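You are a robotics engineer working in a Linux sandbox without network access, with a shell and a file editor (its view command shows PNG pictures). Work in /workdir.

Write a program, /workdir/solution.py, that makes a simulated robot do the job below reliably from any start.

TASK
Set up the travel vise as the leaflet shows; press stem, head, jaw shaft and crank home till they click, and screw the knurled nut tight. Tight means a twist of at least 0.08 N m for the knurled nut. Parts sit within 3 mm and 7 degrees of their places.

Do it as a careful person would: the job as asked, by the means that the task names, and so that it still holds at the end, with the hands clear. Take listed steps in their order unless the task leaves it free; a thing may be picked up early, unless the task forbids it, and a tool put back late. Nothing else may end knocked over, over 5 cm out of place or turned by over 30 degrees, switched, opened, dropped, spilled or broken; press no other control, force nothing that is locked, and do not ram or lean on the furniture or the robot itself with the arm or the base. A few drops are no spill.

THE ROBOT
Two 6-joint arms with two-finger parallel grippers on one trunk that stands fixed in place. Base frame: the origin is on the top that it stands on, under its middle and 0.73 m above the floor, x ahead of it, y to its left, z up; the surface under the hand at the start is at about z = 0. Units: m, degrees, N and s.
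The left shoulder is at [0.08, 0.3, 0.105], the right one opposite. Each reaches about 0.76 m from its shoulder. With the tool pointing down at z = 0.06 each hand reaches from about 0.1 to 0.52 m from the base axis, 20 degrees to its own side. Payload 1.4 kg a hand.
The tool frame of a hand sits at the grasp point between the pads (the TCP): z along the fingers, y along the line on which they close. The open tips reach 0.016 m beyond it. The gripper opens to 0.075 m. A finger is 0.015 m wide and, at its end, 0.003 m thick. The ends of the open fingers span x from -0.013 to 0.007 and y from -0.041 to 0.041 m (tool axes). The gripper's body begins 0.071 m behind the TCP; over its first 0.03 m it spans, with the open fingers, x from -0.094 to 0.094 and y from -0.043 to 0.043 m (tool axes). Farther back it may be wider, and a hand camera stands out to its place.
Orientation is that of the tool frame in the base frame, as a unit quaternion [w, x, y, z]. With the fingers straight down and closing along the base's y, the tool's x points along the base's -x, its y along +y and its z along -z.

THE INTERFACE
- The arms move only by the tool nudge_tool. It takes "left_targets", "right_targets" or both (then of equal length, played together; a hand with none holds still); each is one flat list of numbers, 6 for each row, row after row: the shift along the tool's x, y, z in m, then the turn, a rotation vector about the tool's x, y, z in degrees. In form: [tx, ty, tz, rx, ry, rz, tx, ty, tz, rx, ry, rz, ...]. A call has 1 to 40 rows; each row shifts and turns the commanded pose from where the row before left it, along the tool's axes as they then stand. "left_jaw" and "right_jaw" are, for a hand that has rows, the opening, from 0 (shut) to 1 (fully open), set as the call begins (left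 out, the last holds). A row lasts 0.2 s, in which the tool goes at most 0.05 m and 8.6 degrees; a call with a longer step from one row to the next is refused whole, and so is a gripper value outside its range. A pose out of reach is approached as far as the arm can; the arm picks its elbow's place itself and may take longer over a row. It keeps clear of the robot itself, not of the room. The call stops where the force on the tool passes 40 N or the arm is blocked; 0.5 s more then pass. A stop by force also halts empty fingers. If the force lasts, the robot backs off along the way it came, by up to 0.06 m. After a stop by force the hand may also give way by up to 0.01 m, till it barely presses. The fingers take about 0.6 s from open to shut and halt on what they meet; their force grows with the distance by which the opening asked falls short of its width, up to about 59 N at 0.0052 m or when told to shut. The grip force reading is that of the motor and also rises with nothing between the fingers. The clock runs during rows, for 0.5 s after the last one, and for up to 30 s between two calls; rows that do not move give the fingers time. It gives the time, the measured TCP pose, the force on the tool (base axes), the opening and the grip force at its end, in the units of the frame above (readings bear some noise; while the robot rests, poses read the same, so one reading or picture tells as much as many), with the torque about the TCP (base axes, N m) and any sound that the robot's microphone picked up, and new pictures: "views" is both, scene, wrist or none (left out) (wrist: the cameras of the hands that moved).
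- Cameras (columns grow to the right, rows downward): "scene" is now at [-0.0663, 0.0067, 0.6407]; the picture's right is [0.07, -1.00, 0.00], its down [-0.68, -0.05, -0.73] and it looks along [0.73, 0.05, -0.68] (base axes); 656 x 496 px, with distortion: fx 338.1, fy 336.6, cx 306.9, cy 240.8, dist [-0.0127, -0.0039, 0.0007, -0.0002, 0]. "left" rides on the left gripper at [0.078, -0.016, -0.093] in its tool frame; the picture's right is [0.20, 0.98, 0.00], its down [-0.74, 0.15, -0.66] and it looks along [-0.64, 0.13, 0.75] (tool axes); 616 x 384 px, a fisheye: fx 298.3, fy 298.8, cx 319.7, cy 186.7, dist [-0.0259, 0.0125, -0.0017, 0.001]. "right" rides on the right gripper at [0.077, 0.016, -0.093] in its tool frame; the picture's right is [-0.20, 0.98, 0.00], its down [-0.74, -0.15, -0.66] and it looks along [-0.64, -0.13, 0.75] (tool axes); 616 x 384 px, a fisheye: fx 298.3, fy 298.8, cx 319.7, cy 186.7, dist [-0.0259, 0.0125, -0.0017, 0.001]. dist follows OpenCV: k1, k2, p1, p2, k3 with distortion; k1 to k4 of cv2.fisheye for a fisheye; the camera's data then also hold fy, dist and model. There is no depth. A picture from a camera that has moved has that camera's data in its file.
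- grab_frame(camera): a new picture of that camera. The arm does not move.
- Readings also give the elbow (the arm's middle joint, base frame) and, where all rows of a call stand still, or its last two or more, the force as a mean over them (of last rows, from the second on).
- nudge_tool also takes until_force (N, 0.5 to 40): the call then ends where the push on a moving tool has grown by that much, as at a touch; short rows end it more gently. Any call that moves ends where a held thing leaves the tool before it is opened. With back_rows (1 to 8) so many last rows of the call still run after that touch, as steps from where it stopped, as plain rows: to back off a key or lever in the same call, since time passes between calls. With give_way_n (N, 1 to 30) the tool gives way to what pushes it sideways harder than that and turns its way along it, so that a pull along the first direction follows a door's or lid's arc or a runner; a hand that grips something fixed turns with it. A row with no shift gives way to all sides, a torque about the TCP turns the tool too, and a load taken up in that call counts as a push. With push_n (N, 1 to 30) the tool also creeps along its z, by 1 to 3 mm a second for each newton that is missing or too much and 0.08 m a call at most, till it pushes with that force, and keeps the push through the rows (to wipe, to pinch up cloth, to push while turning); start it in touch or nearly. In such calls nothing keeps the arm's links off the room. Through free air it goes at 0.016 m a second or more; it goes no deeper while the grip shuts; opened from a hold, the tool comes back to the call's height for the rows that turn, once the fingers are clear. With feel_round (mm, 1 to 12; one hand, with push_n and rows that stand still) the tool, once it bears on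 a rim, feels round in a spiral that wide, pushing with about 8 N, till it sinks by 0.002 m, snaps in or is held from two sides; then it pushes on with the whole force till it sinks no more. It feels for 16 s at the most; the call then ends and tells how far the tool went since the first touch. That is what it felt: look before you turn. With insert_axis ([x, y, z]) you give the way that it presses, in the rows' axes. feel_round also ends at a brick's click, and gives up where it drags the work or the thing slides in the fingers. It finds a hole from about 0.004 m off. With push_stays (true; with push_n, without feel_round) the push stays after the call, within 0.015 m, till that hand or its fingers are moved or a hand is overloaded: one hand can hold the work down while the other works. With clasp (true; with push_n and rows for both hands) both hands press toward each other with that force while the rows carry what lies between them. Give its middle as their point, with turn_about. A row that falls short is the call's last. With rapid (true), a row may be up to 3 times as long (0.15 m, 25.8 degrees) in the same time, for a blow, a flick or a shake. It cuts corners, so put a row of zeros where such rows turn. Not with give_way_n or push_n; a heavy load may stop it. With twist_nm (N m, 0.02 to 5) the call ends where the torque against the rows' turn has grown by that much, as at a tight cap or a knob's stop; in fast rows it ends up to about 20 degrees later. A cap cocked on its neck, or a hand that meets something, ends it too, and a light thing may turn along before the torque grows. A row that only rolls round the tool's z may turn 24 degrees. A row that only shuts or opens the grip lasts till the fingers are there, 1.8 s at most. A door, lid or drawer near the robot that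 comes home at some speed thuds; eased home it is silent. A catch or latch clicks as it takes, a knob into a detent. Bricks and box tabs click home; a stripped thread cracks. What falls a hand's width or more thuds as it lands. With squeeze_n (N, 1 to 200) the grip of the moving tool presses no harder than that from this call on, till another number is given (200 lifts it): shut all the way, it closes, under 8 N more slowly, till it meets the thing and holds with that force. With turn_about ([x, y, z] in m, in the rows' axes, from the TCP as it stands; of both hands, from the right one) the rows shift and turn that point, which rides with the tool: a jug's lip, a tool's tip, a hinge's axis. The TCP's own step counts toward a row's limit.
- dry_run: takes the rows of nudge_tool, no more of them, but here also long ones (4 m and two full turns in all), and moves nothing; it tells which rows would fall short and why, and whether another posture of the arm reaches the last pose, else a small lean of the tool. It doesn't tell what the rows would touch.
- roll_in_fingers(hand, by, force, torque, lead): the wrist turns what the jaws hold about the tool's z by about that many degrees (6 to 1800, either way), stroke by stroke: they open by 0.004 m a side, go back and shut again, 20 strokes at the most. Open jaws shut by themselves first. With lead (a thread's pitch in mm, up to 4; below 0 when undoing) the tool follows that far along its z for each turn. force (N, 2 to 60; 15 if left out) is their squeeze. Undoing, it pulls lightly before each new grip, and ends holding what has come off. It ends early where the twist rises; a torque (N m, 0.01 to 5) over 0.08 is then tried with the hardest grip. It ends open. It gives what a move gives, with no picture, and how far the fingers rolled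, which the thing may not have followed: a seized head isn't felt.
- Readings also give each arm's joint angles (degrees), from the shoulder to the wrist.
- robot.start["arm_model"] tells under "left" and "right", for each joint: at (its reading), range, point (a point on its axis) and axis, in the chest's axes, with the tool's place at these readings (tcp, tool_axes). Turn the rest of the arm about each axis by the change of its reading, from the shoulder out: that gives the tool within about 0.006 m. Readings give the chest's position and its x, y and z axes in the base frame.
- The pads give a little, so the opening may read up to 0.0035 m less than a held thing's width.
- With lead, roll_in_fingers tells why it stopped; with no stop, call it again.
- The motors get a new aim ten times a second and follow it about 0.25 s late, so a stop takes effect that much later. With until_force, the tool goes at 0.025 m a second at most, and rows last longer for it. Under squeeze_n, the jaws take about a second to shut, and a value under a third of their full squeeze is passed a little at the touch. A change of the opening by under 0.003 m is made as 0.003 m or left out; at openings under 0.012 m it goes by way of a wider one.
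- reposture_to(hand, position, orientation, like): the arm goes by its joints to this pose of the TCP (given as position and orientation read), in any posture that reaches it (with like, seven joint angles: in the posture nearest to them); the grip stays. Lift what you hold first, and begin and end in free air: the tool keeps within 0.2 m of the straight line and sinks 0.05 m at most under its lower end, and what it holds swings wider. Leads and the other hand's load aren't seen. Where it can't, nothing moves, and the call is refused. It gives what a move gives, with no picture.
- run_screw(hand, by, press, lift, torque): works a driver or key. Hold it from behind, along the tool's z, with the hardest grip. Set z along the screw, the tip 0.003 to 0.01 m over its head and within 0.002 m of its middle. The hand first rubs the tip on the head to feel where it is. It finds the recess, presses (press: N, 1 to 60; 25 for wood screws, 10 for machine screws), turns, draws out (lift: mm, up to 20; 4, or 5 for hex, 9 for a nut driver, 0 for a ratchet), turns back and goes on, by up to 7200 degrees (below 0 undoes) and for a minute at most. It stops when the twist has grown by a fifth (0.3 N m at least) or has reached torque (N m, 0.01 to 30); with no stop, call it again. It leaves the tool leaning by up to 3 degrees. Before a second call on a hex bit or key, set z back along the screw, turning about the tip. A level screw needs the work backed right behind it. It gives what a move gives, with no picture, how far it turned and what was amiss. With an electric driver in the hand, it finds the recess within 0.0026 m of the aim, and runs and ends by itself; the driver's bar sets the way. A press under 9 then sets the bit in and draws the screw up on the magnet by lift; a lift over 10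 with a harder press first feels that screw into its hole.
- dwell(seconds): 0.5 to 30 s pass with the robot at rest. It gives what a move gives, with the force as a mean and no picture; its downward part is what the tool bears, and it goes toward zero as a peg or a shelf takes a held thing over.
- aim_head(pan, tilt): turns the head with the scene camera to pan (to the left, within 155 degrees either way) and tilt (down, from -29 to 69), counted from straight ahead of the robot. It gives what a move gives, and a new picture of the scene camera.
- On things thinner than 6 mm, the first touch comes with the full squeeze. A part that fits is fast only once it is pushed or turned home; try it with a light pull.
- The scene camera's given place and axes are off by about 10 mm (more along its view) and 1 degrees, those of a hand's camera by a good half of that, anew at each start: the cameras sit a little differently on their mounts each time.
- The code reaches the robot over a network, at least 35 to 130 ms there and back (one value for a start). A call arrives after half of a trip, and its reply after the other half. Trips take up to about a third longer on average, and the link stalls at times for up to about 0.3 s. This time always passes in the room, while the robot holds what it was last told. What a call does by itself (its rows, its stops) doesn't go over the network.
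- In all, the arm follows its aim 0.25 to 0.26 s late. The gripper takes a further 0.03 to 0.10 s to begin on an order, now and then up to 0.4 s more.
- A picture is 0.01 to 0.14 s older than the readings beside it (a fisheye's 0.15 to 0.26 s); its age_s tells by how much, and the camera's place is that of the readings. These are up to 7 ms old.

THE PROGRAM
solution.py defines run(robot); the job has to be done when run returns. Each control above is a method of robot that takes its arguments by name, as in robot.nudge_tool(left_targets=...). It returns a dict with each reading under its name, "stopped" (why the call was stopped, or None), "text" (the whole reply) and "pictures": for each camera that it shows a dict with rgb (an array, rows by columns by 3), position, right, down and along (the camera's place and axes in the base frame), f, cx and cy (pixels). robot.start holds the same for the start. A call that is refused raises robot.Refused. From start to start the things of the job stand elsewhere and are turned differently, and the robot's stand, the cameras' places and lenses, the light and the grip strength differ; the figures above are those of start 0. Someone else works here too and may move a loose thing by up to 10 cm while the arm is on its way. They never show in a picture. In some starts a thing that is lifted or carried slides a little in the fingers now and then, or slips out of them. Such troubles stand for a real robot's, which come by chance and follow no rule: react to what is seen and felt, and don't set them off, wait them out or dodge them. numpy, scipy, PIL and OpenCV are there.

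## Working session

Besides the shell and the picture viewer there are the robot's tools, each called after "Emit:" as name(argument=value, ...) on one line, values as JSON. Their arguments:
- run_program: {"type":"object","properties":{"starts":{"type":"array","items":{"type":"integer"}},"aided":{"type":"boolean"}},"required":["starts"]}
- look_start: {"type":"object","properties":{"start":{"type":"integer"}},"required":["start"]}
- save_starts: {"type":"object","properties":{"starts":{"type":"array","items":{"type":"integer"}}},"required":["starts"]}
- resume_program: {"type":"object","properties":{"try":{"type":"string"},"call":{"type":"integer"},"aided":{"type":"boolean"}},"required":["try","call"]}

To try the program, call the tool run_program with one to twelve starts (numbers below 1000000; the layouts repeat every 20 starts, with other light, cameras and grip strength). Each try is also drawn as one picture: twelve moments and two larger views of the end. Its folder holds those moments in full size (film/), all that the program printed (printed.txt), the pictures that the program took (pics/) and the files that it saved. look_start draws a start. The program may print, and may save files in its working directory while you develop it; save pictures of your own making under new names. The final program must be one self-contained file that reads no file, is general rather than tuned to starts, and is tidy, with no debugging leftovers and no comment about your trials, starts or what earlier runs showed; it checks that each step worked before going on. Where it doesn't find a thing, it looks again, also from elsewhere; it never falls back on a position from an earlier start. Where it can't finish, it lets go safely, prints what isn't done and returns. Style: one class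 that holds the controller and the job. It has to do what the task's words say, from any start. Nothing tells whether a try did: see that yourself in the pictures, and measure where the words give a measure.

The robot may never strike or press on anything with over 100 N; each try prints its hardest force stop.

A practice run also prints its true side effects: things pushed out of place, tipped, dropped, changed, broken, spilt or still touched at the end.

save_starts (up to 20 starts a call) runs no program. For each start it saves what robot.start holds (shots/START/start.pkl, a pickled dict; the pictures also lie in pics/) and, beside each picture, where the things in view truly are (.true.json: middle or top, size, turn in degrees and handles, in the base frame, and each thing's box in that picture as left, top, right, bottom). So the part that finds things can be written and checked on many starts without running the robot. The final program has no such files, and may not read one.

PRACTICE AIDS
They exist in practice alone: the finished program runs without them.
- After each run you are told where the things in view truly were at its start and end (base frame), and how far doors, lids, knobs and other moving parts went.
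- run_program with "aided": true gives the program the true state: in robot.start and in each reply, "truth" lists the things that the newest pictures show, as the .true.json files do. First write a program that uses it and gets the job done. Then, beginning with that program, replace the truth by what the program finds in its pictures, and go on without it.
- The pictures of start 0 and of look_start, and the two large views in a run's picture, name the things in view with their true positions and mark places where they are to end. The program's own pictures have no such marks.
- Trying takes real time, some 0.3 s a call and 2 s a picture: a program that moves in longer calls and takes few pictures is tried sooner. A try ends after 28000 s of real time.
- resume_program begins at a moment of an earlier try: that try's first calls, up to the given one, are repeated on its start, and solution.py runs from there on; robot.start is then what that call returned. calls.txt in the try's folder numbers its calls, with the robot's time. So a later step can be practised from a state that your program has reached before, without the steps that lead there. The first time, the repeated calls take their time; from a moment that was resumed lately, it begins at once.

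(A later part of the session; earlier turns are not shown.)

```bash
cd /workdir && ls && wc -l src/*.py
```

```text
dev
pics
runs
shots
solution.py
src
src_047
src_050
src_052
src_054
start0
v
   184 src/a_geom.py
    86 src/b_models.py
   260 src/c_vision.py
    60 src/d_arm.py
   145 src/e_find.py
   144 src/f_grips.py
   529 src/g_class.py
   210 src/h_plan.py
   588 src/i_act.py
   102 src/j_job.py
     4 src/z_run.py
  2312 total
```

```bash
cd /workdir && cat src/a_geom.py src/b_models.py
```

```text
"""Sets up the travel vise as its leaflet shows.

Every part has a model of convex solids. The models are fitted to the edges and colours of the pictures, and
one Kalman filter holds the parts' poses together with the errors of the joints and of the cameras' mounts.
Grips and paths are planned against the same models. Lengths are in metres; the models are given in mm.
"""
import itertools
import re
from types import SimpleNamespace as Record

import cv2
import numpy as np
from scipy.spatial import ConvexHull, KDTree
from scipy.spatial.distance import cdist
from scipy.spatial.transform import Rotation

MM = 0.001
DEG = np.pi / 180
X, Y, Z = np.eye(3)


# ---------------------------------------------------------------- poses

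def unit(v):
    return v / (np.linalg.norm(v, axis=-1, keepdims=True) + 1e-12)


def pose(rotation=np.eye(3), position=(0, 0, 0)):
    m = np.eye(4)
    m[:3, :3], m[:3, 3] = rotation, position
    return m


def shift(vector):
    return pose(position=vector)


def turn(axis, degrees):
    return pose(cv2.Rodrigues(np.asarray(axis, float) * degrees * DEG)[0])


def inverse(m):
    return pose(m[:3, :3].T, -m[:3, :3].T @ m[:3, 3])


def carry(m, points):
    return points @ m[:3, :3].T + m[:3, 3]


def from_twist(twist):
    """The pose of a twist: a rotation vector, then a shift."""
    return pose(cv2.Rodrigues(np.array(twist[:3], float))[0], twist[3:])


def to_twist(m):
    return np.r_[Rotation.from_matrix(m[:3, :3]).as_rotvec(), m[:3, 3]]


def skew(v):
    return np.array([[0, -v[2], v[1]], [v[2], 0, -v[0]], [-v[1], v[0], 0.0]])


def adjoint(m):
    """Takes a small twist from the frame m into the frame in which m is given."""
    a = np.zeros((6, 6))
    a[:3, :3] = a[3:, 3:] = m[:3, :3]
    a[3:, :3] = skew(m[:3, 3]) @ m[:3, :3]
    return a


def spread(degrees, millimetres):
    """The covariance of a twist."""
    return np.diag(np.r_[np.ones(3) * degrees * DEG, np.ones(3) * millimetres * MM] ** 2)


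def gap(a, b):
    """How far two poses are apart, in metres and degrees."""
    twist = to_twist(inverse(a) @ b)
    return np.linalg.norm(twist[3:]), np.linalg.norm(twist[:3]) / DEG


def heading(m):
    return np.arctan2(m[1, 0], m[0, 0]) / DEG


# ---------------------------------------------------------------- models

COLOURS = DARK, BRASS, RED, BLUE, STEEL, WHITE, BROWN = range(7)


def solid(points, colour):
    """The convex hull of points (mm), with its faces and edges."""
    points = np.asarray(points, float) * MM
    hull = ConvexHull(points)
    normals = hull.equations[:, :3]
    edges = []
    for i, corners in enumerate(hull.simplices):
        for k, j in enumerate(hull.neighbors[i]):
            if j > i and normals[i] @ normals[j] < 0.9995:
                edges.append((*points[np.delete(corners, k)], normals[i], normals[j]))
    _, first = np.unique(np.round(hull.equations, 5) + 0.0, axis=0, return_index=True)
    corners = points[hull.vertices]
    middle = (corners.min(0) + corners.max(0)) / 2
    return Record(planes=hull.equations[first], corners=corners, edges=edges, colour=colour, middle=middle,
                  radius=np.linalg.norm(corners - middle, axis=1).max(),
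                  triangles=points[hull.simplices], normals=normals)


def box(xs, ys, zs, colour):
    return solid(list(itertools.product(xs, ys, zs)), colour)


def ring(axis, at, radius, centre=(0, 0, 0), sides=28):
    """The corners (mm) of a circle about a coordinate axis; of a square, if it has four sides."""
    angles = (np.arange(sides) + 0.5) * 2 * np.pi / sides
    radius = radius * (np.sqrt(2) if sides == 4 else 1.003)
    flat = np.c_[np.full(sides, at), radius * np.cos(angles), radius * np.sin(angles)]
    return np.roll(flat, int(np.argmax(axis)), axis=1) + centre


def turned(axis, profile, colour, centre=(0, 0, 0), sides=28):
    """A solid of revolution from (place along the axis, radius) pairs."""
    return solid(np.vstack([ring(axis, at, radius, centre, sides) for at, radius in profile]), colour)


def model(solids, holes=()):
    """Points along the edges and on the faces of a thing. A hole is its rim, its outward normal and its colour."""
    rows = []

    def add_edge(a, b, left, right, colour, kind):
        length = np.linalg.norm(b - a)
        count = int(np.ceil(length / np.clip(length / 14, 1.3 * MM, 6 * MM)))
        for t in (np.arange(count) + 0.5) / count:
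            rows.append(np.r_[a + t * (b - a), (b - a) / length, left, right, length / count, colour, kind])

    for s in solids:
        for a, b, left, right in s.edges:
            add_edge(a, b, left, right, s.colour, left @ right < 0.8)
    for rim, normal, colour in holes:
        for a, b in zip(rim * MM, np.roll(rim, 1, axis=0) * MM):
            add_edge(a, b, normal, normal, colour, 2)
    edges = np.array(rows)
    edges = edges[depth_in(solids, edges[:, :3]) < 0.1 * MM]
    triangles = np.vstack([s.triangles for s in solids])
    area = np.linalg.norm(np.cross(triangles[:, 1] - triangles[:, 0], triangles[:, 2] - triangles[:, 0]), axis=1)
    random = np.random.default_rng(0)
    chosen = np.searchsorted(np.cumsum(area), (np.arange(500) + 0.5) / 500 * area.sum())
    spots = np.einsum('nk,nkd->nd', random.dirichlet([1.5] * 3, len(chosen)), triangles[chosen])
    normals = np.vstack([s.normals for s in solids])[chosen]
    colours = np.concatenate([np.full(len(s.triangles), s.colour) for s in solids])[chosen]
    bare = depth_in(solids, spots + 0.3 * MM * normals) < 0
    for rim, normal, _ in holes:
        bare &= np.linalg.norm(spots - rim.mean(0) * MM, axis=1) > np.linalg.norm(rim[0] - rim.mean(0)) * MM
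    corners = np.vstack([s.corners for s in solids])
    middle = (corners.min(0) + corners.max(0)) / 2
    return Record(solids=solids, points=edges[:, :3], tangents=edges[:, 3:6], left=edges[:, 6:9],
                  right=edges[:, 9:12], lengths=edges[:, 12], colours=edges[:, 13].astype(int),
                  kinds=edges[:, 14].astype(int), spots=spots[bare], spot_normals=normals[bare],
                  spot_colours=colours[bare], corners=corners, middle=middle,
                  radius=np.linalg.norm(corners - middle, axis=1).max())


def depth_in(solids, points):
    """How deep points lie in the solids; negative outside."""
    return np.max([-(points @ s.planes[:, :3].T + s.planes[:, 3]).max(-1) for s in solids], axis=0)


def blocked(solids, eye, points, grow=-0.15 * MM):
    """Which of the lines from the eye to the points pass through a solid."""
    hit = np.zeros(len(points), bool)
    rays = points - eye
    lengths = np.linalg.norm(rays, axis=1)
    for s in solids:
        along = np.clip(rays @ (s.middle - eye) / lengths ** 2, 0, 1)
        near = np.nonzero(~hit & (np.linalg.norm(eye + along[:, None] * rays - s.middle, axis=1)
                                  < s.radius + abs(grow)))[0]
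        if len(near):
            rate = rays[near] @ s.planes[:, :3].T + 1e-12
            t = (grow - s.planes[:, :3] @ eye - s.planes[:, 3]) / rate
            enter, leave = np.where(rate < 0, t, 0).max(1), np.where(rate > 0, t, 1).min(1)
            hit[near] = np.maximum(enter, 0) < np.minimum(leave, 1)
    return hit


def collar(colour):
    return turned(Z, [(0, 11), (13, 11)], colour, sides=4)


def bar(start, end, colour):
    """The arm of a collar between two points (x, y)."""
    start, end = np.array(start, float), np.array(end, float)
    side = unit(end - start)[::-1] * [4, -4]
    return solid([(*(p + k * side), z) for p in (start, end) for k in (1, -1) for z in (0, 4)], colour)


def wire(start, end):
    return solid(np.vstack([ring(Z, p[2], 1.5, (p[0], p[1], 0), 6) for p in (start, end)]), STEEL)


def square_hole(at, normal, colour):
    return ring(Z, at, 5.3, sides=4), normal, colour


MODELS = {
    'pedestal': model([box((-30, 100), (-45, 45), (0, 8.5), DARK), turned(Z, [(8.5, 15.3), (32, 13)], DARK)],
                      [square_hole(32, Z, DARK)]),
    'stem': model([turned(Z, [(0, 3.8), (2, 5), (86, 5)], STEEL, sides=4),
                   turned(Z, [(86, 5), (94, 5)], RED, sides=4),
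                   turned(Z, [(94, 5), (110, 5), (112, 3.8)], STEEL, sides=4)]),
    'sleeve': model([turned(Z, [(0, 10.1), (0.9, 11), (35.1, 11), (36, 10.1)], BRASS)],
                    [square_hole(36, Z, BRASS), square_hole(0, -Z, BRASS)]),
    'rest': model([collar(RED), bar((11, 0), (138, 0), RED), wire((135, 0, 4), (135, 0, 33.5)),
                   wire((135, 0, 33.5), (135, 11, 44)), wire((135, 0, 33.5), (135, -11, 44))],
                  [square_hole(13, Z, RED), square_hole(0, -Z, RED)]),
    'screen': model([collar(BLUE), bar((8, 4.1), (95, 46.2), BLUE), box((62, 122), (44.5, 48.1), (0, 65.2), WHITE)],
                    [square_hole(13, Z, BLUE), square_hole(0, -Z, BLUE)]),
    'head': model([solid([(x, a * y, b * z) for x in (-19, 19) for y, z in ((11, 6.7), (6.7, 10.3))
                          for a in (1, -1) for b in (1, -1)], DARK),
                   box((-10.9, 10.9), (-10.9, 10.9), (-27.8, -10.3), DARK), turned(X, [(19, 9.7), (22, 9.7)], BRASS),
                   turned(Z, [(10.3, 2.5), (18.2, 2.5)], STEEL, sides=14)],
                  [(ring(X, -19, 5.1), -X, DARK), (ring(X, 22, 5.1), X, BRASS), square_hole(-27.8, -Z, DARK)]),
    'shaft': model([turned(X, [(-51.3, 3.8), (-48.5, 4.9), (0, 4.9)], STEEL), turned(X, [(0, 9), (6.8, 9)], STEEL),
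                    turned(X, [(6.8, 7), (27.8, 7)], STEEL), turned(X, [(27.8, 9), (41.5, 9)], BRASS),
                    turned(X, [(41.5, 5.6), (54, 5), (69.7, 1.5)], DARK)]),
    'crank': model([turned(X, [(-13.8, 10), (0, 10)], BRASS), box((-5.8, 0), (-5, 5), (-37.8, -8), BRASS),
                    turned(X, [(-23.8, 6), (-5.8, 6)], BROWN, centre=(0, 0, -32))], [(ring(X, 0, 5), X, BRASS)]),
    'nut': model([turned(Z, [(0, 9), (13.7, 9)], BRASS)], [(ring(Z, 0, 3), -Z, BRASS)]),
    'holder': model([box((-23, 23), (-16, 16), (-4, -2), WHITE), box((-11, 11), (-11, 11), (-2, 16), WHITE)]),
    'cradle': model([box((-45, 43.5), (-14, 14), (-24, -21), WHITE), box((-38, -32), (-8.3, 8.3), (-21, 0), WHITE),
                     box((32, 38), (-12.4, 12.4), (-21, 0), WHITE)]),
    'leaflet': model([solid([(x, y, z) for y in (-210, 210) for x, z in ((0, 1), (134, 265), (137, 263), (3, 0))],
                            WHITE)]),
}


def finger(side):
    """The finger on one side of the tool's y axis, with its pad at y = 0."""
    def section(z, far, inner, outer):
        return [(x, side * y, z) for x in (7.3, far) for y in (inner, outer)]
    knuckle, root = section(-9.6, -27.1, 0.9, 7.4), section(-45, -60.2, 3.4, 21.8)
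    return [solid(section(16, -3.2, 0.1, 2.8) + section(11.2, -8.5, 0.1, 3.7) + knuckle, DARK),
            solid(knuckle + root, DARK), solid(root + section(-53, -76, 3.4, 25) + section(-61.2, -90, 3.4, 25), DARK)]


def open_fingers(opening):
    """A model of both fingers with only those edges that stand free against the room."""
    shape = model([solid((s.corners + side * Y * opening / 2) / MM, DARK) for side in (1, -1) for s in finger(side)[:2]])
    shape.kinds[:] = 0
    shape.lengths[shape.points[:, 2] < -44.5 * MM] = 0
    return shape


def links(side):
    """The solids of an arm, for each frame of its chain."""
    return {0: [turned(Z, [(0, 48), (145, 55)], DARK, sides=8)],
            1: [box((-38, 38), (-40, 40), (0, 300), WHITE)],
            2: [box((-95, 40), (-55, 55), (-40, 80), DARK), box((-90, -30), (-32, 32), (80, 275), WHITE)],
            3: [box((-88, 30), (-36, 36), (-32, 32), DARK), box((-88, -35), (-32, 32), (32, 104), DARK)],
            6: [box((-94, 9), (-46, 46), (-88, -61), DARK),
                turned(Z, [(-196, 32), (-88, 32)], DARK, centre=(-44, 0, 0), sides=8),
                box((58, 96), (16 * side - 18, 16 * side + 18), (-118, -75), DARK),
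                box((-15, 60), (16 * side - 16, 16 * side + 16), (-125, -103), DARK)]}


FINGERS = {side: finger(side) for side in (1, -1)}
LINKS = {'left': links(-1), 'right': links(1)}
MAST = [turned(Z, [(0, 62), (25, 62)], DARK, sides=8),
        solid(np.vstack([ring(Z, 0, 32, sides=4), ring(Z, 520, 30, (-100, 0, 0), 4)]), DARK)]
```

```bash
cd /workdir && cat src/c_vision.py src/d_arm.py
```

```text
# ---------------------------------------------------------------- pictures

ORIENTATIONS = 8
BLURS = (1.0, 2.2, 4.5, 9.0)


def view_of(picture):
    """A picture with its lens, the camera's pose as it is read, and its edges."""
    rgb = picture['rgb'].astype(np.float32)
    axes = Rotation.from_matrix(np.array([picture['right'], picture['down'], picture['along']]).T).as_matrix()
    plain = cv2.morphologyEx(cv2.GaussianBlur(rgb, (0, 0), 0.7), cv2.MORPH_OPEN, np.ones((3, 3), np.uint8))
    return Record(rgb=rgb, read=pose(axes, picture['position']), focal=np.array([picture['f'], picture['fy']]),
                  centre=np.array([picture['cx'], picture['cy']]), dist=np.array(picture['dist']),
                  fisheye=picture['model'] == 'fisheye', size=np.array(rgb.shape[1::-1]), maps={},
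                  slopes=[cv2.Sobel(plain, -1, dx, 1 - dx, scale=0.125) for dx in (1, 0)],
                  light=cv2.GaussianBlur(plain.mean(2), (0, 0), 2) + 40)


def project(view, points):
    """The pixels of points in the camera's frame."""
    k = view.dist
    radial = np.hypot(points[..., 0], points[..., 1]) + 1e-12
    if view.fisheye:
        angle = np.arctan2(radial, points[..., 2])
        flat = points[..., :2] * (angle * np.polyval([k[3], k[2], k[1], k[0], 1], angle ** 2) / radial)[..., None]
    else:
        flat = points[..., :2] / np.maximum(points[..., 2:], radial[..., None] / 2)
        square = (flat ** 2).sum(-1, keepdims=True)
        lean = k[3:1:-1]
        flat = flat * (np.polyval([k[4], k[1], k[0], 1], square) + 2 * (flat @ lean)[..., None]) + square * lean
    return flat * view.focal + view.centre


def rays_of(view, pixels):
    """The directions, in the camera's frame, in which pixels look."""
    def direction(flat):
        radial = np.linalg.norm(flat, axis=-1, keepdims=True) + 1e-9
        angle = radial if view.fisheye else np.arctan(radial)
        return np.concatenate([flat / radial * np.sin(angle), np.cos(angle)], axis=-1)
    flat = (pixels - view.centre) / view.focal
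    for _ in range(4):
        flat = flat + (pixels - project(view, direction(flat))) / view.focal
    return direction(flat)


def in_picture(view, points):
    pixels = project(view, points)
    return ((pixels > 4) & (pixels < view.size - 5)).all(-1) & (unit(points)[..., 2] > 0.55)


def sample(image, pixels):
    grid = pixels.astype(np.float32).reshape(len(pixels), -1, 2)
    values = cv2.remap(image, grid, None, cv2.INTER_LINEAR, borderMode=cv2.BORDER_REPLICATE)
    return values.reshape(pixels.shape[:-1] + image.shape[2:])


def ramp(values, zero, one):
    return np.clip((values - zero) / (one - zero), 0, 1)


def colour_maps(view):
    """For each colour of the models, how well each pixel fits it."""
    smooth = np.log(cv2.GaussianBlur(view.rgb, (0, 0), 0.8) + 6)
    red, blue = smooth[..., 0] - smooth[..., 1], smooth[..., 2] - smooth[..., 1]
    level = smooth.mean(2)
    level = level - np.percentile(level[::4, ::4], 70)
    grey = ramp(np.hypot(red, blue), 0.38, 0.22)
    return np.array([grey * ramp(level, -0.2, -0.45),
                     ramp(-blue - red, 0.12, 0.28) * ramp(red, -0.15, -0.05) * ramp(red + 0.4 * blue, 0.35, 0.2),
                     ramp(red + 0.7 * blue, 0.25, 0.45),
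                     ramp(blue - red, 0.45, 0.7) * ramp(blue, 0.15, 0.3),
                     grey * ramp(level, -0.9, -0.4),
                     grey * ramp(level, -0.4, -0.1),
                     ramp(red, 0.15, 0.25) * ramp(red, 0.8, 0.6)])


def edge_evidence(across, along, light):
    """How much the slopes across and along a line speak for an edge there, from 0 to 1."""
    strength = np.maximum(across - along, 0) / light ** 2
    return strength / (strength + 0.04 ** 2)


def maps_of(view, level):
    """Edge evidence by orientation, and the colour maps, both widened for a search at this level."""
    if level not in view.maps:
        if level == 0:
            gx, gy = view.slopes
            xx, xy, yy = ((a * b).sum(2) for a, b in ((gx, gx), (gx, gy), (gy, gy)))
            edges = []
            for angle in np.arange(ORIENTATIONS) * np.pi / ORIENTATIONS:
                c, s = np.float32(np.cos(angle)), np.float32(np.sin(angle))
                across = c * c * xx + 2 * c * s * xy + s * s * yy
                edges.append(edge_evidence(across, 2 * (xx + yy - across), view.light))
            view.maps[0] = np.concatenate([edges, colour_maps(view)]).astype(np.float32)
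        else:
            size = 2 * int(BLURS[level] * 0.5) + 1
            view.maps[level] = np.array([
                cv2.GaussianBlur(cv2.dilate(m, np.ones((size, size), np.uint8)) if i < ORIENTATIONS else m,
                                 (0, 0), BLURS[level] * 0.5) for i, m in enumerate(maps_of(view, 0))])
    return view.maps[level]


def pixel_motion(view, place, points):
    """The pixels of a thing's points, and how they move with a twist of the thing."""
    seen = carry(place, points)
    pixels = project(view, seen)
    by_shift = np.stack([(project(view, seen + 1e-5 * place[:3, i]) - pixels) / 1e-5 for i in range(3)], -1)
    return pixels, np.concatenate([np.cross(points[:, None], by_shift), by_shift], -1)


def screen_of(solids, place, margin):
    """Solids at a place in the camera's frame, as something that hides what lies behind it."""
    middles = carry(place, np.array([s.middle for s in solids]))
    sines = (np.array([s.radius for s in solids]) + margin) / np.linalg.norm(middles, axis=1)
    return Record(solids=solids, back=inverse(place), margin=margin, toward=unit(middles),
                  cosines=np.where(sines < 1, np.sqrt(np.abs(1 - sines ** 2)), -1))


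def hidden(points, others):
    """Which points in the camera's frame lie behind one of the screens."""
    hit, rays = np.zeros(len(points), bool), unit(points)
    for other in others:
        ahead = (rays @ other.toward.T > other.cosines).any(0)
        if ahead.any():
            hit |= blocked(itertools.compress(other.solids, ahead), other.back[:3, 3], carry(other.back, points),
                           other.margin)
    return hit


def outline(view, shape, place, others=()):
    """The edges and face spots of a thing that the camera sees, and their share of all that face it."""
    eye = inverse(place)[:3, 3]

    toward = unit(eye - shape.points)
    left, right = (toward * shape.left).sum(1), (toward * shape.right).sum(1)
    rim = left * right <= 0
    index = np.nonzero(rim | ((shape.kinds > 0) & (np.minimum(left, right) > 0.15)))[0]
    facing = (unit(eye - shape.spots) * shape.spot_normals).sum(1)
    spots = np.nonzero(facing > 0.2)[0]
    both = np.vstack([shape.points[index], shape.spots[spots]])
    bare = ~blocked(shape.solids, eye, both)
    visible = bare & in_picture(view, carry(place, both)) & ~hidden(carry(place, both), others)
    index, spots = index[visible[:len(index)]], spots[visible[len(index):]]
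    points = shape.points[index]
    pixels, motion = pixel_motion(view, place, points)
    tangents = np.einsum('nij,nj->ni', motion[:, :, 3:], shape.tangents[index])
    lengths = np.linalg.norm(tangents, axis=1) * shape.lengths[index]
    normals = unit(tangents[:, ::-1] * [1, -1])
    outward = unit(np.cross(toward[index], shape.tangents[index]))
    outward *= np.sign((outward * (shape.left + shape.right)[index]).sum(1, keepdims=True) + 1e-9)
    normals *= np.sign(np.einsum('ni,nij,nj->n', normals, motion[:, :, 3:], outward))[:, None]
    beside = points + outward * np.linalg.norm(eye - points, axis=1, keepdims=True) * 2 / view.focal[0]
    outer = rim[index] & ~blocked(shape.solids, eye, eye + 3 * (beside - eye), 0)
    return Record(points=points, pixels=pixels, motion=motion, normals=normals, lengths=lengths, outer=outer,
                  weights=lengths * np.where(outer | (shape.kinds[index] == 2), 1, 0.35), index=index,
                  colours=shape.colours[index], spots=shape.spots[spots], spot_colours=shape.spot_colours[spots],
                  spot_weights=facing[spots], share=visible.sum() / max(bare.sum(), 1))


def probes(view, seen, place, count):
    """Where to read the maps to score a fit: pixels, their motion, the maps' numbers and weights."""
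    def spaced(weights, number):
        return np.searchsorted(np.cumsum(weights), (np.arange(number) + 0.5) / number * weights.sum())
    e = spaced(seen.weights, count)
    angle = np.arctan2(seen.normals[e, 1], seen.normals[e, 0])
    groups = [(seen.pixels[e], seen.motion[e], np.rint(angle / np.pi * ORIENTATIONS).astype(int) % ORIENTATIONS, 0.6)]
    if len(seen.spots):
        shares = np.bincount(seen.spot_colours, seen.spot_weights)[seen.spot_colours]
        s = spaced(seen.spot_weights / np.sqrt(shares), count // 2)
        groups.append((*pixel_motion(view, place, seen.spots[s]), ORIENTATIONS + seen.spot_colours[s], 0.4))
    distinct = seen.lengths * (seen.outer & (seen.colours < STEEL))
    if distinct.any():
        o = spaced(distinct, count // 2)
        groups.append((seen.pixels[o] + 3.5 * seen.normals[o], seen.motion[o], ORIENTATIONS + seen.colours[o], -0.2))
    pixels, motion, layers = (np.concatenate([g[i] for g in groups]) for i in range(3))
    return pixels, motion, layers, np.concatenate([np.full(len(g[0]), g[3] / len(g[0])) for g in groups])


def scores(view, level, probe, twists):
    pixels, motion, layers, weights = probe
    moved = (twists @ motion.reshape(-1, 6).T).astype(np.float32) + (pixels.ravel() + 0.5).astype(np.float32)
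    u, v = (np.clip(moved[:, i::2].astype(np.int32), 0, view.size[i] - 1) for i in range(2))
    return maps_of(view, level).ravel()[(layers * view.size[1] + v) * view.size[0] + u] @ weights


def search(view, shape, place, covariance, others=(), particles=1200):
    """The best scoring twist within the covariance, by a swarm that narrows from coarse to fine."""
    seen = outline(view, shape, place, others)
    if seen.lengths.sum() < 15:
        return np.zeros(6), -1.0
    probe = probes(view, seen, place, 100)
    random = np.random.default_rng(0)
    root = np.linalg.cholesky(covariance)
    effect = probe[1].reshape(-1, 6) @ root
    gains, axes = np.linalg.eigh(effect.T @ effect / len(effect))
    first = min(np.searchsorted(BLURS, np.sqrt(gains[-1]) / 3), len(BLURS) - 1)
    swarm = random.normal(size=(2 * particles, 6)) * 1.2
    swarm[0] = 0
    for level in [first] + [k for k in range(first, -1, -1) for _ in range(2)]:
        value = scores(view, level, probe, swarm @ root.T) - 0.004 * (swarm ** 2).sum(1)
        best = swarm[np.argsort(-value)[:particles // 20]]
        steps = random.normal(size=(particles, 6)) / np.sqrt(3 + np.abs(gains) / (0.6 * BLURS[level]) ** 2) @ axes.T
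        swarm = np.vstack([best, best[random.integers(len(best), size=particles)] + steps])
    return root @ best[0], value.max()


def refine(view, shape, prior, covariance, twist, others=()):
    """Fits the edges to a fraction of a pixel. Gives the pose, its information matrix and its score."""
    stiffness = np.zeros((7, 7))
    stiffness[:6, :6], stiffness[6, 6] = np.linalg.inv(covariance), 1 / 0.3 ** 2
    place, swell = prior @ from_twist(twist), 0.0
    for reach in (3.5, 2.5, 2.0, 1.5):
        seen = outline(view, shape, place, others)
        if seen.lengths.sum() < 15:
            return None
        offsets = np.arange(-reach - 0.5, reach + 0.6, 0.5)
        line = seen.pixels[:, None] + offsets[:, None] * seen.normals[:, None]
        gx, gy = (sample(g, line) for g in view.slopes)
        across = ((gx * seen.normals[:, :1, None] + gy * seen.normals[:, 1:, None]) ** 2).sum(2)
        along = (gx ** 2 + gy ** 2).sum(2) - across
        slope = np.sqrt(across)
        peaks = (slope[:, 1:-1] >= slope[:, :-2]) & (slope[:, 1:-1] > slope[:, 2:])
        peak = 1 + np.argmax(peaks * slope[:, 1:-1] * np.exp(-(offsets[1:-1] / reach) ** 2), axis=1)
        n = np.arange(len(peak))
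        before, top, after = (slope[n, peak + i] for i in (-1, 0, 1))
        found = offsets[peak] + np.clip(0.25 * (after - before) / np.maximum(2 * top - before - after, 1e-6), -0.5, 0.5)
        trust = peaks.any(1) * edge_evidence(across[n, peak], 2 * along[n, peak], sample(view.light, seen.pixels))
        rows = np.c_[np.einsum('ni,nij->nj', seen.normals, seen.motion), seen.outer]
        weights = trust * seen.weights / max(6, seen.weights.sum() / 50) / 0.35 ** 2
        state = np.r_[to_twist(inverse(prior) @ place), 0]
        step = np.r_[np.zeros(6), swell]
        for _ in range(4):
            robust = weights / (1 + ((found - rows @ step) / (0.35 * reach)) ** 2) ** 2
            information = rows.T @ (rows * robust[:, None])
            step = np.linalg.solve(information + stiffness, rows.T @ (robust * found) - stiffness @ state)
        pull = rows.T @ (robust * (found - rows @ step))
        place, swell = place @ from_twist(step[:6]), step[6]
    share = information[:6, 6] / (information[6, 6] + stiffness[6, 6])
    misses = found - rows @ step
    matched = trust * np.exp(-(misses / 1.2) ** 2)
    colour = scores(view, 0, probes(view, seen, place, 160), step[None, :6])[0]
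    return Record(place=place, information=information[:6, :6] - np.outer(share, information[6, :6]), pull=pull[:6],
                  edges=matched @ seen.weights / seen.weights.sum(), score=colour, length=seen.weights.sum(),
                  holes=matched @ (seen.weights * (shape.kinds[seen.index] == 2)) / seen.weights.sum(), seen=seen)


def match(view, shape, prior, covariance, others=(), particles=600):
    """Searches and refines; a weak fit that lies far from the prior is searched once more from there."""
    fit = refine(view, shape, prior, covariance, search(view, shape, prior, covariance, others, particles)[0], others)
    if 0.4 < quality(fit) < 0.78 and np.greater(gap(prior, fit.place), (2 * MM, 2)).any():
        twist = search(view, shape, fit.place, covariance / 3, others, particles)[0]
        twist = to_twist(inverse(prior) @ fit.place @ from_twist(twist))
        fit = max(fit, refine(view, shape, prior, covariance, twist, others), key=quality)
    return fit


def quality(fit):
    return -1.0 if fit is None else (fit.edges + fit.score) / 2


# ---------------------------------------------------------------- arms

HANDS = ('left', 'right')
JOINTS = [0, 1, 3, 4, 5, 6]
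SHOULDER, UPPER_ARM, FOREARM, WRIST = np.array([(20, 0, 105.1), (0, 0, 264), (-60, 0, 245), (0, 0, 73.9)]) * MM
TIP = np.array([44.1, 0, 166.4]) * MM
STIFFNESS = np.array([80, 80, 80, 10, 10, 10.0])


def rotations(axis, angles):
    k = skew(axis)
    angles = np.asarray(angles)[..., None, None]
    return np.eye(3) + np.sin(angles) * k + (1 - np.cos(angles)) * (k @ k)


def chain(base, q):
    """The frames of the six joints and of the tool. The angles may be stacked."""
    frames = np.zeros(q.shape[:-1] + (7, 4, 4))
    rotation, position = np.eye(3), base
    links = zip((0 * X, SHOULDER, UPPER_ARM, FOREARM, WRIST, 0 * X), (Z, Y, Y, Y, X, Z))
    for i, (link, axis) in enumerate(links):
        position = position + rotation @ link
        rotation = rotation @ rotations(axis, q[..., i] - (i == 4) * np.pi / 2)
        frames[..., i, :3, :3], frames[..., i, :3, 3] = rotation, position
    frames[..., 6, :3, :3], frames[..., 6, :3, 3] = rotation, position + rotation @ TIP
    frames[..., 3, 3] = 1
    return frames


def tool_at(base, q):
    return chain(base, q)[..., 6, :, :]


def angles_for(base, tool):
    """The joint angles that bring the tool to a pose; the elbow is straight where that is too far away."""
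    wrist = tool[..., :3, 3] - tool[..., :3, :3] @ TIP - base
    swing = np.arctan2(wrist[..., 1], wrist[..., 0])
    r = rotations(Z, -swing) @ tool[..., :3, :3]
    pitch = np.arctan2(r[..., 0, 2], r[..., 2, 2]) % (2 * np.pi)
    out = np.hypot(wrist[..., 0], wrist[..., 1]) - SHOULDER[0] - WRIST[2] * np.sin(pitch)
    up = wrist[..., 2] - SHOULDER[2] - WRIST[2] * np.cos(pitch)
    a, b = UPPER_ARM[2], np.linalg.norm(FOREARM)
    bend = np.arccos(np.clip((out ** 2 + up ** 2 - a * a - b * b) / (2 * a * b), -1, 1))
    shoulder = np.arctan2(out, up) - np.arctan2(b * np.sin(bend), a + b * np.cos(bend))
    elbow = bend - np.arctan2(FOREARM[0], FOREARM[2])
    return np.stack([swing, shoulder, elbow, pitch - shoulder - elbow, np.arccos(np.clip(r[..., 1, 2], -1, 1)),
                     np.arctan2(r[..., 1, 0], r[..., 1, 1])], -1)


def jacobian(base, q):
    """The twist of the tool in the base frame for each joint."""
    frames = chain(base, q)[:6]
    axes = np.array([frame[:3, :3] @ axis for frame, axis in zip(frames, (Z, Y, Y, Y, X, Z))])
    return np.c_[axes, np.cross(frames[:, :3, 3], axes)].T


def other_hand(hand):
    return HANDS[hand == 'left']
```

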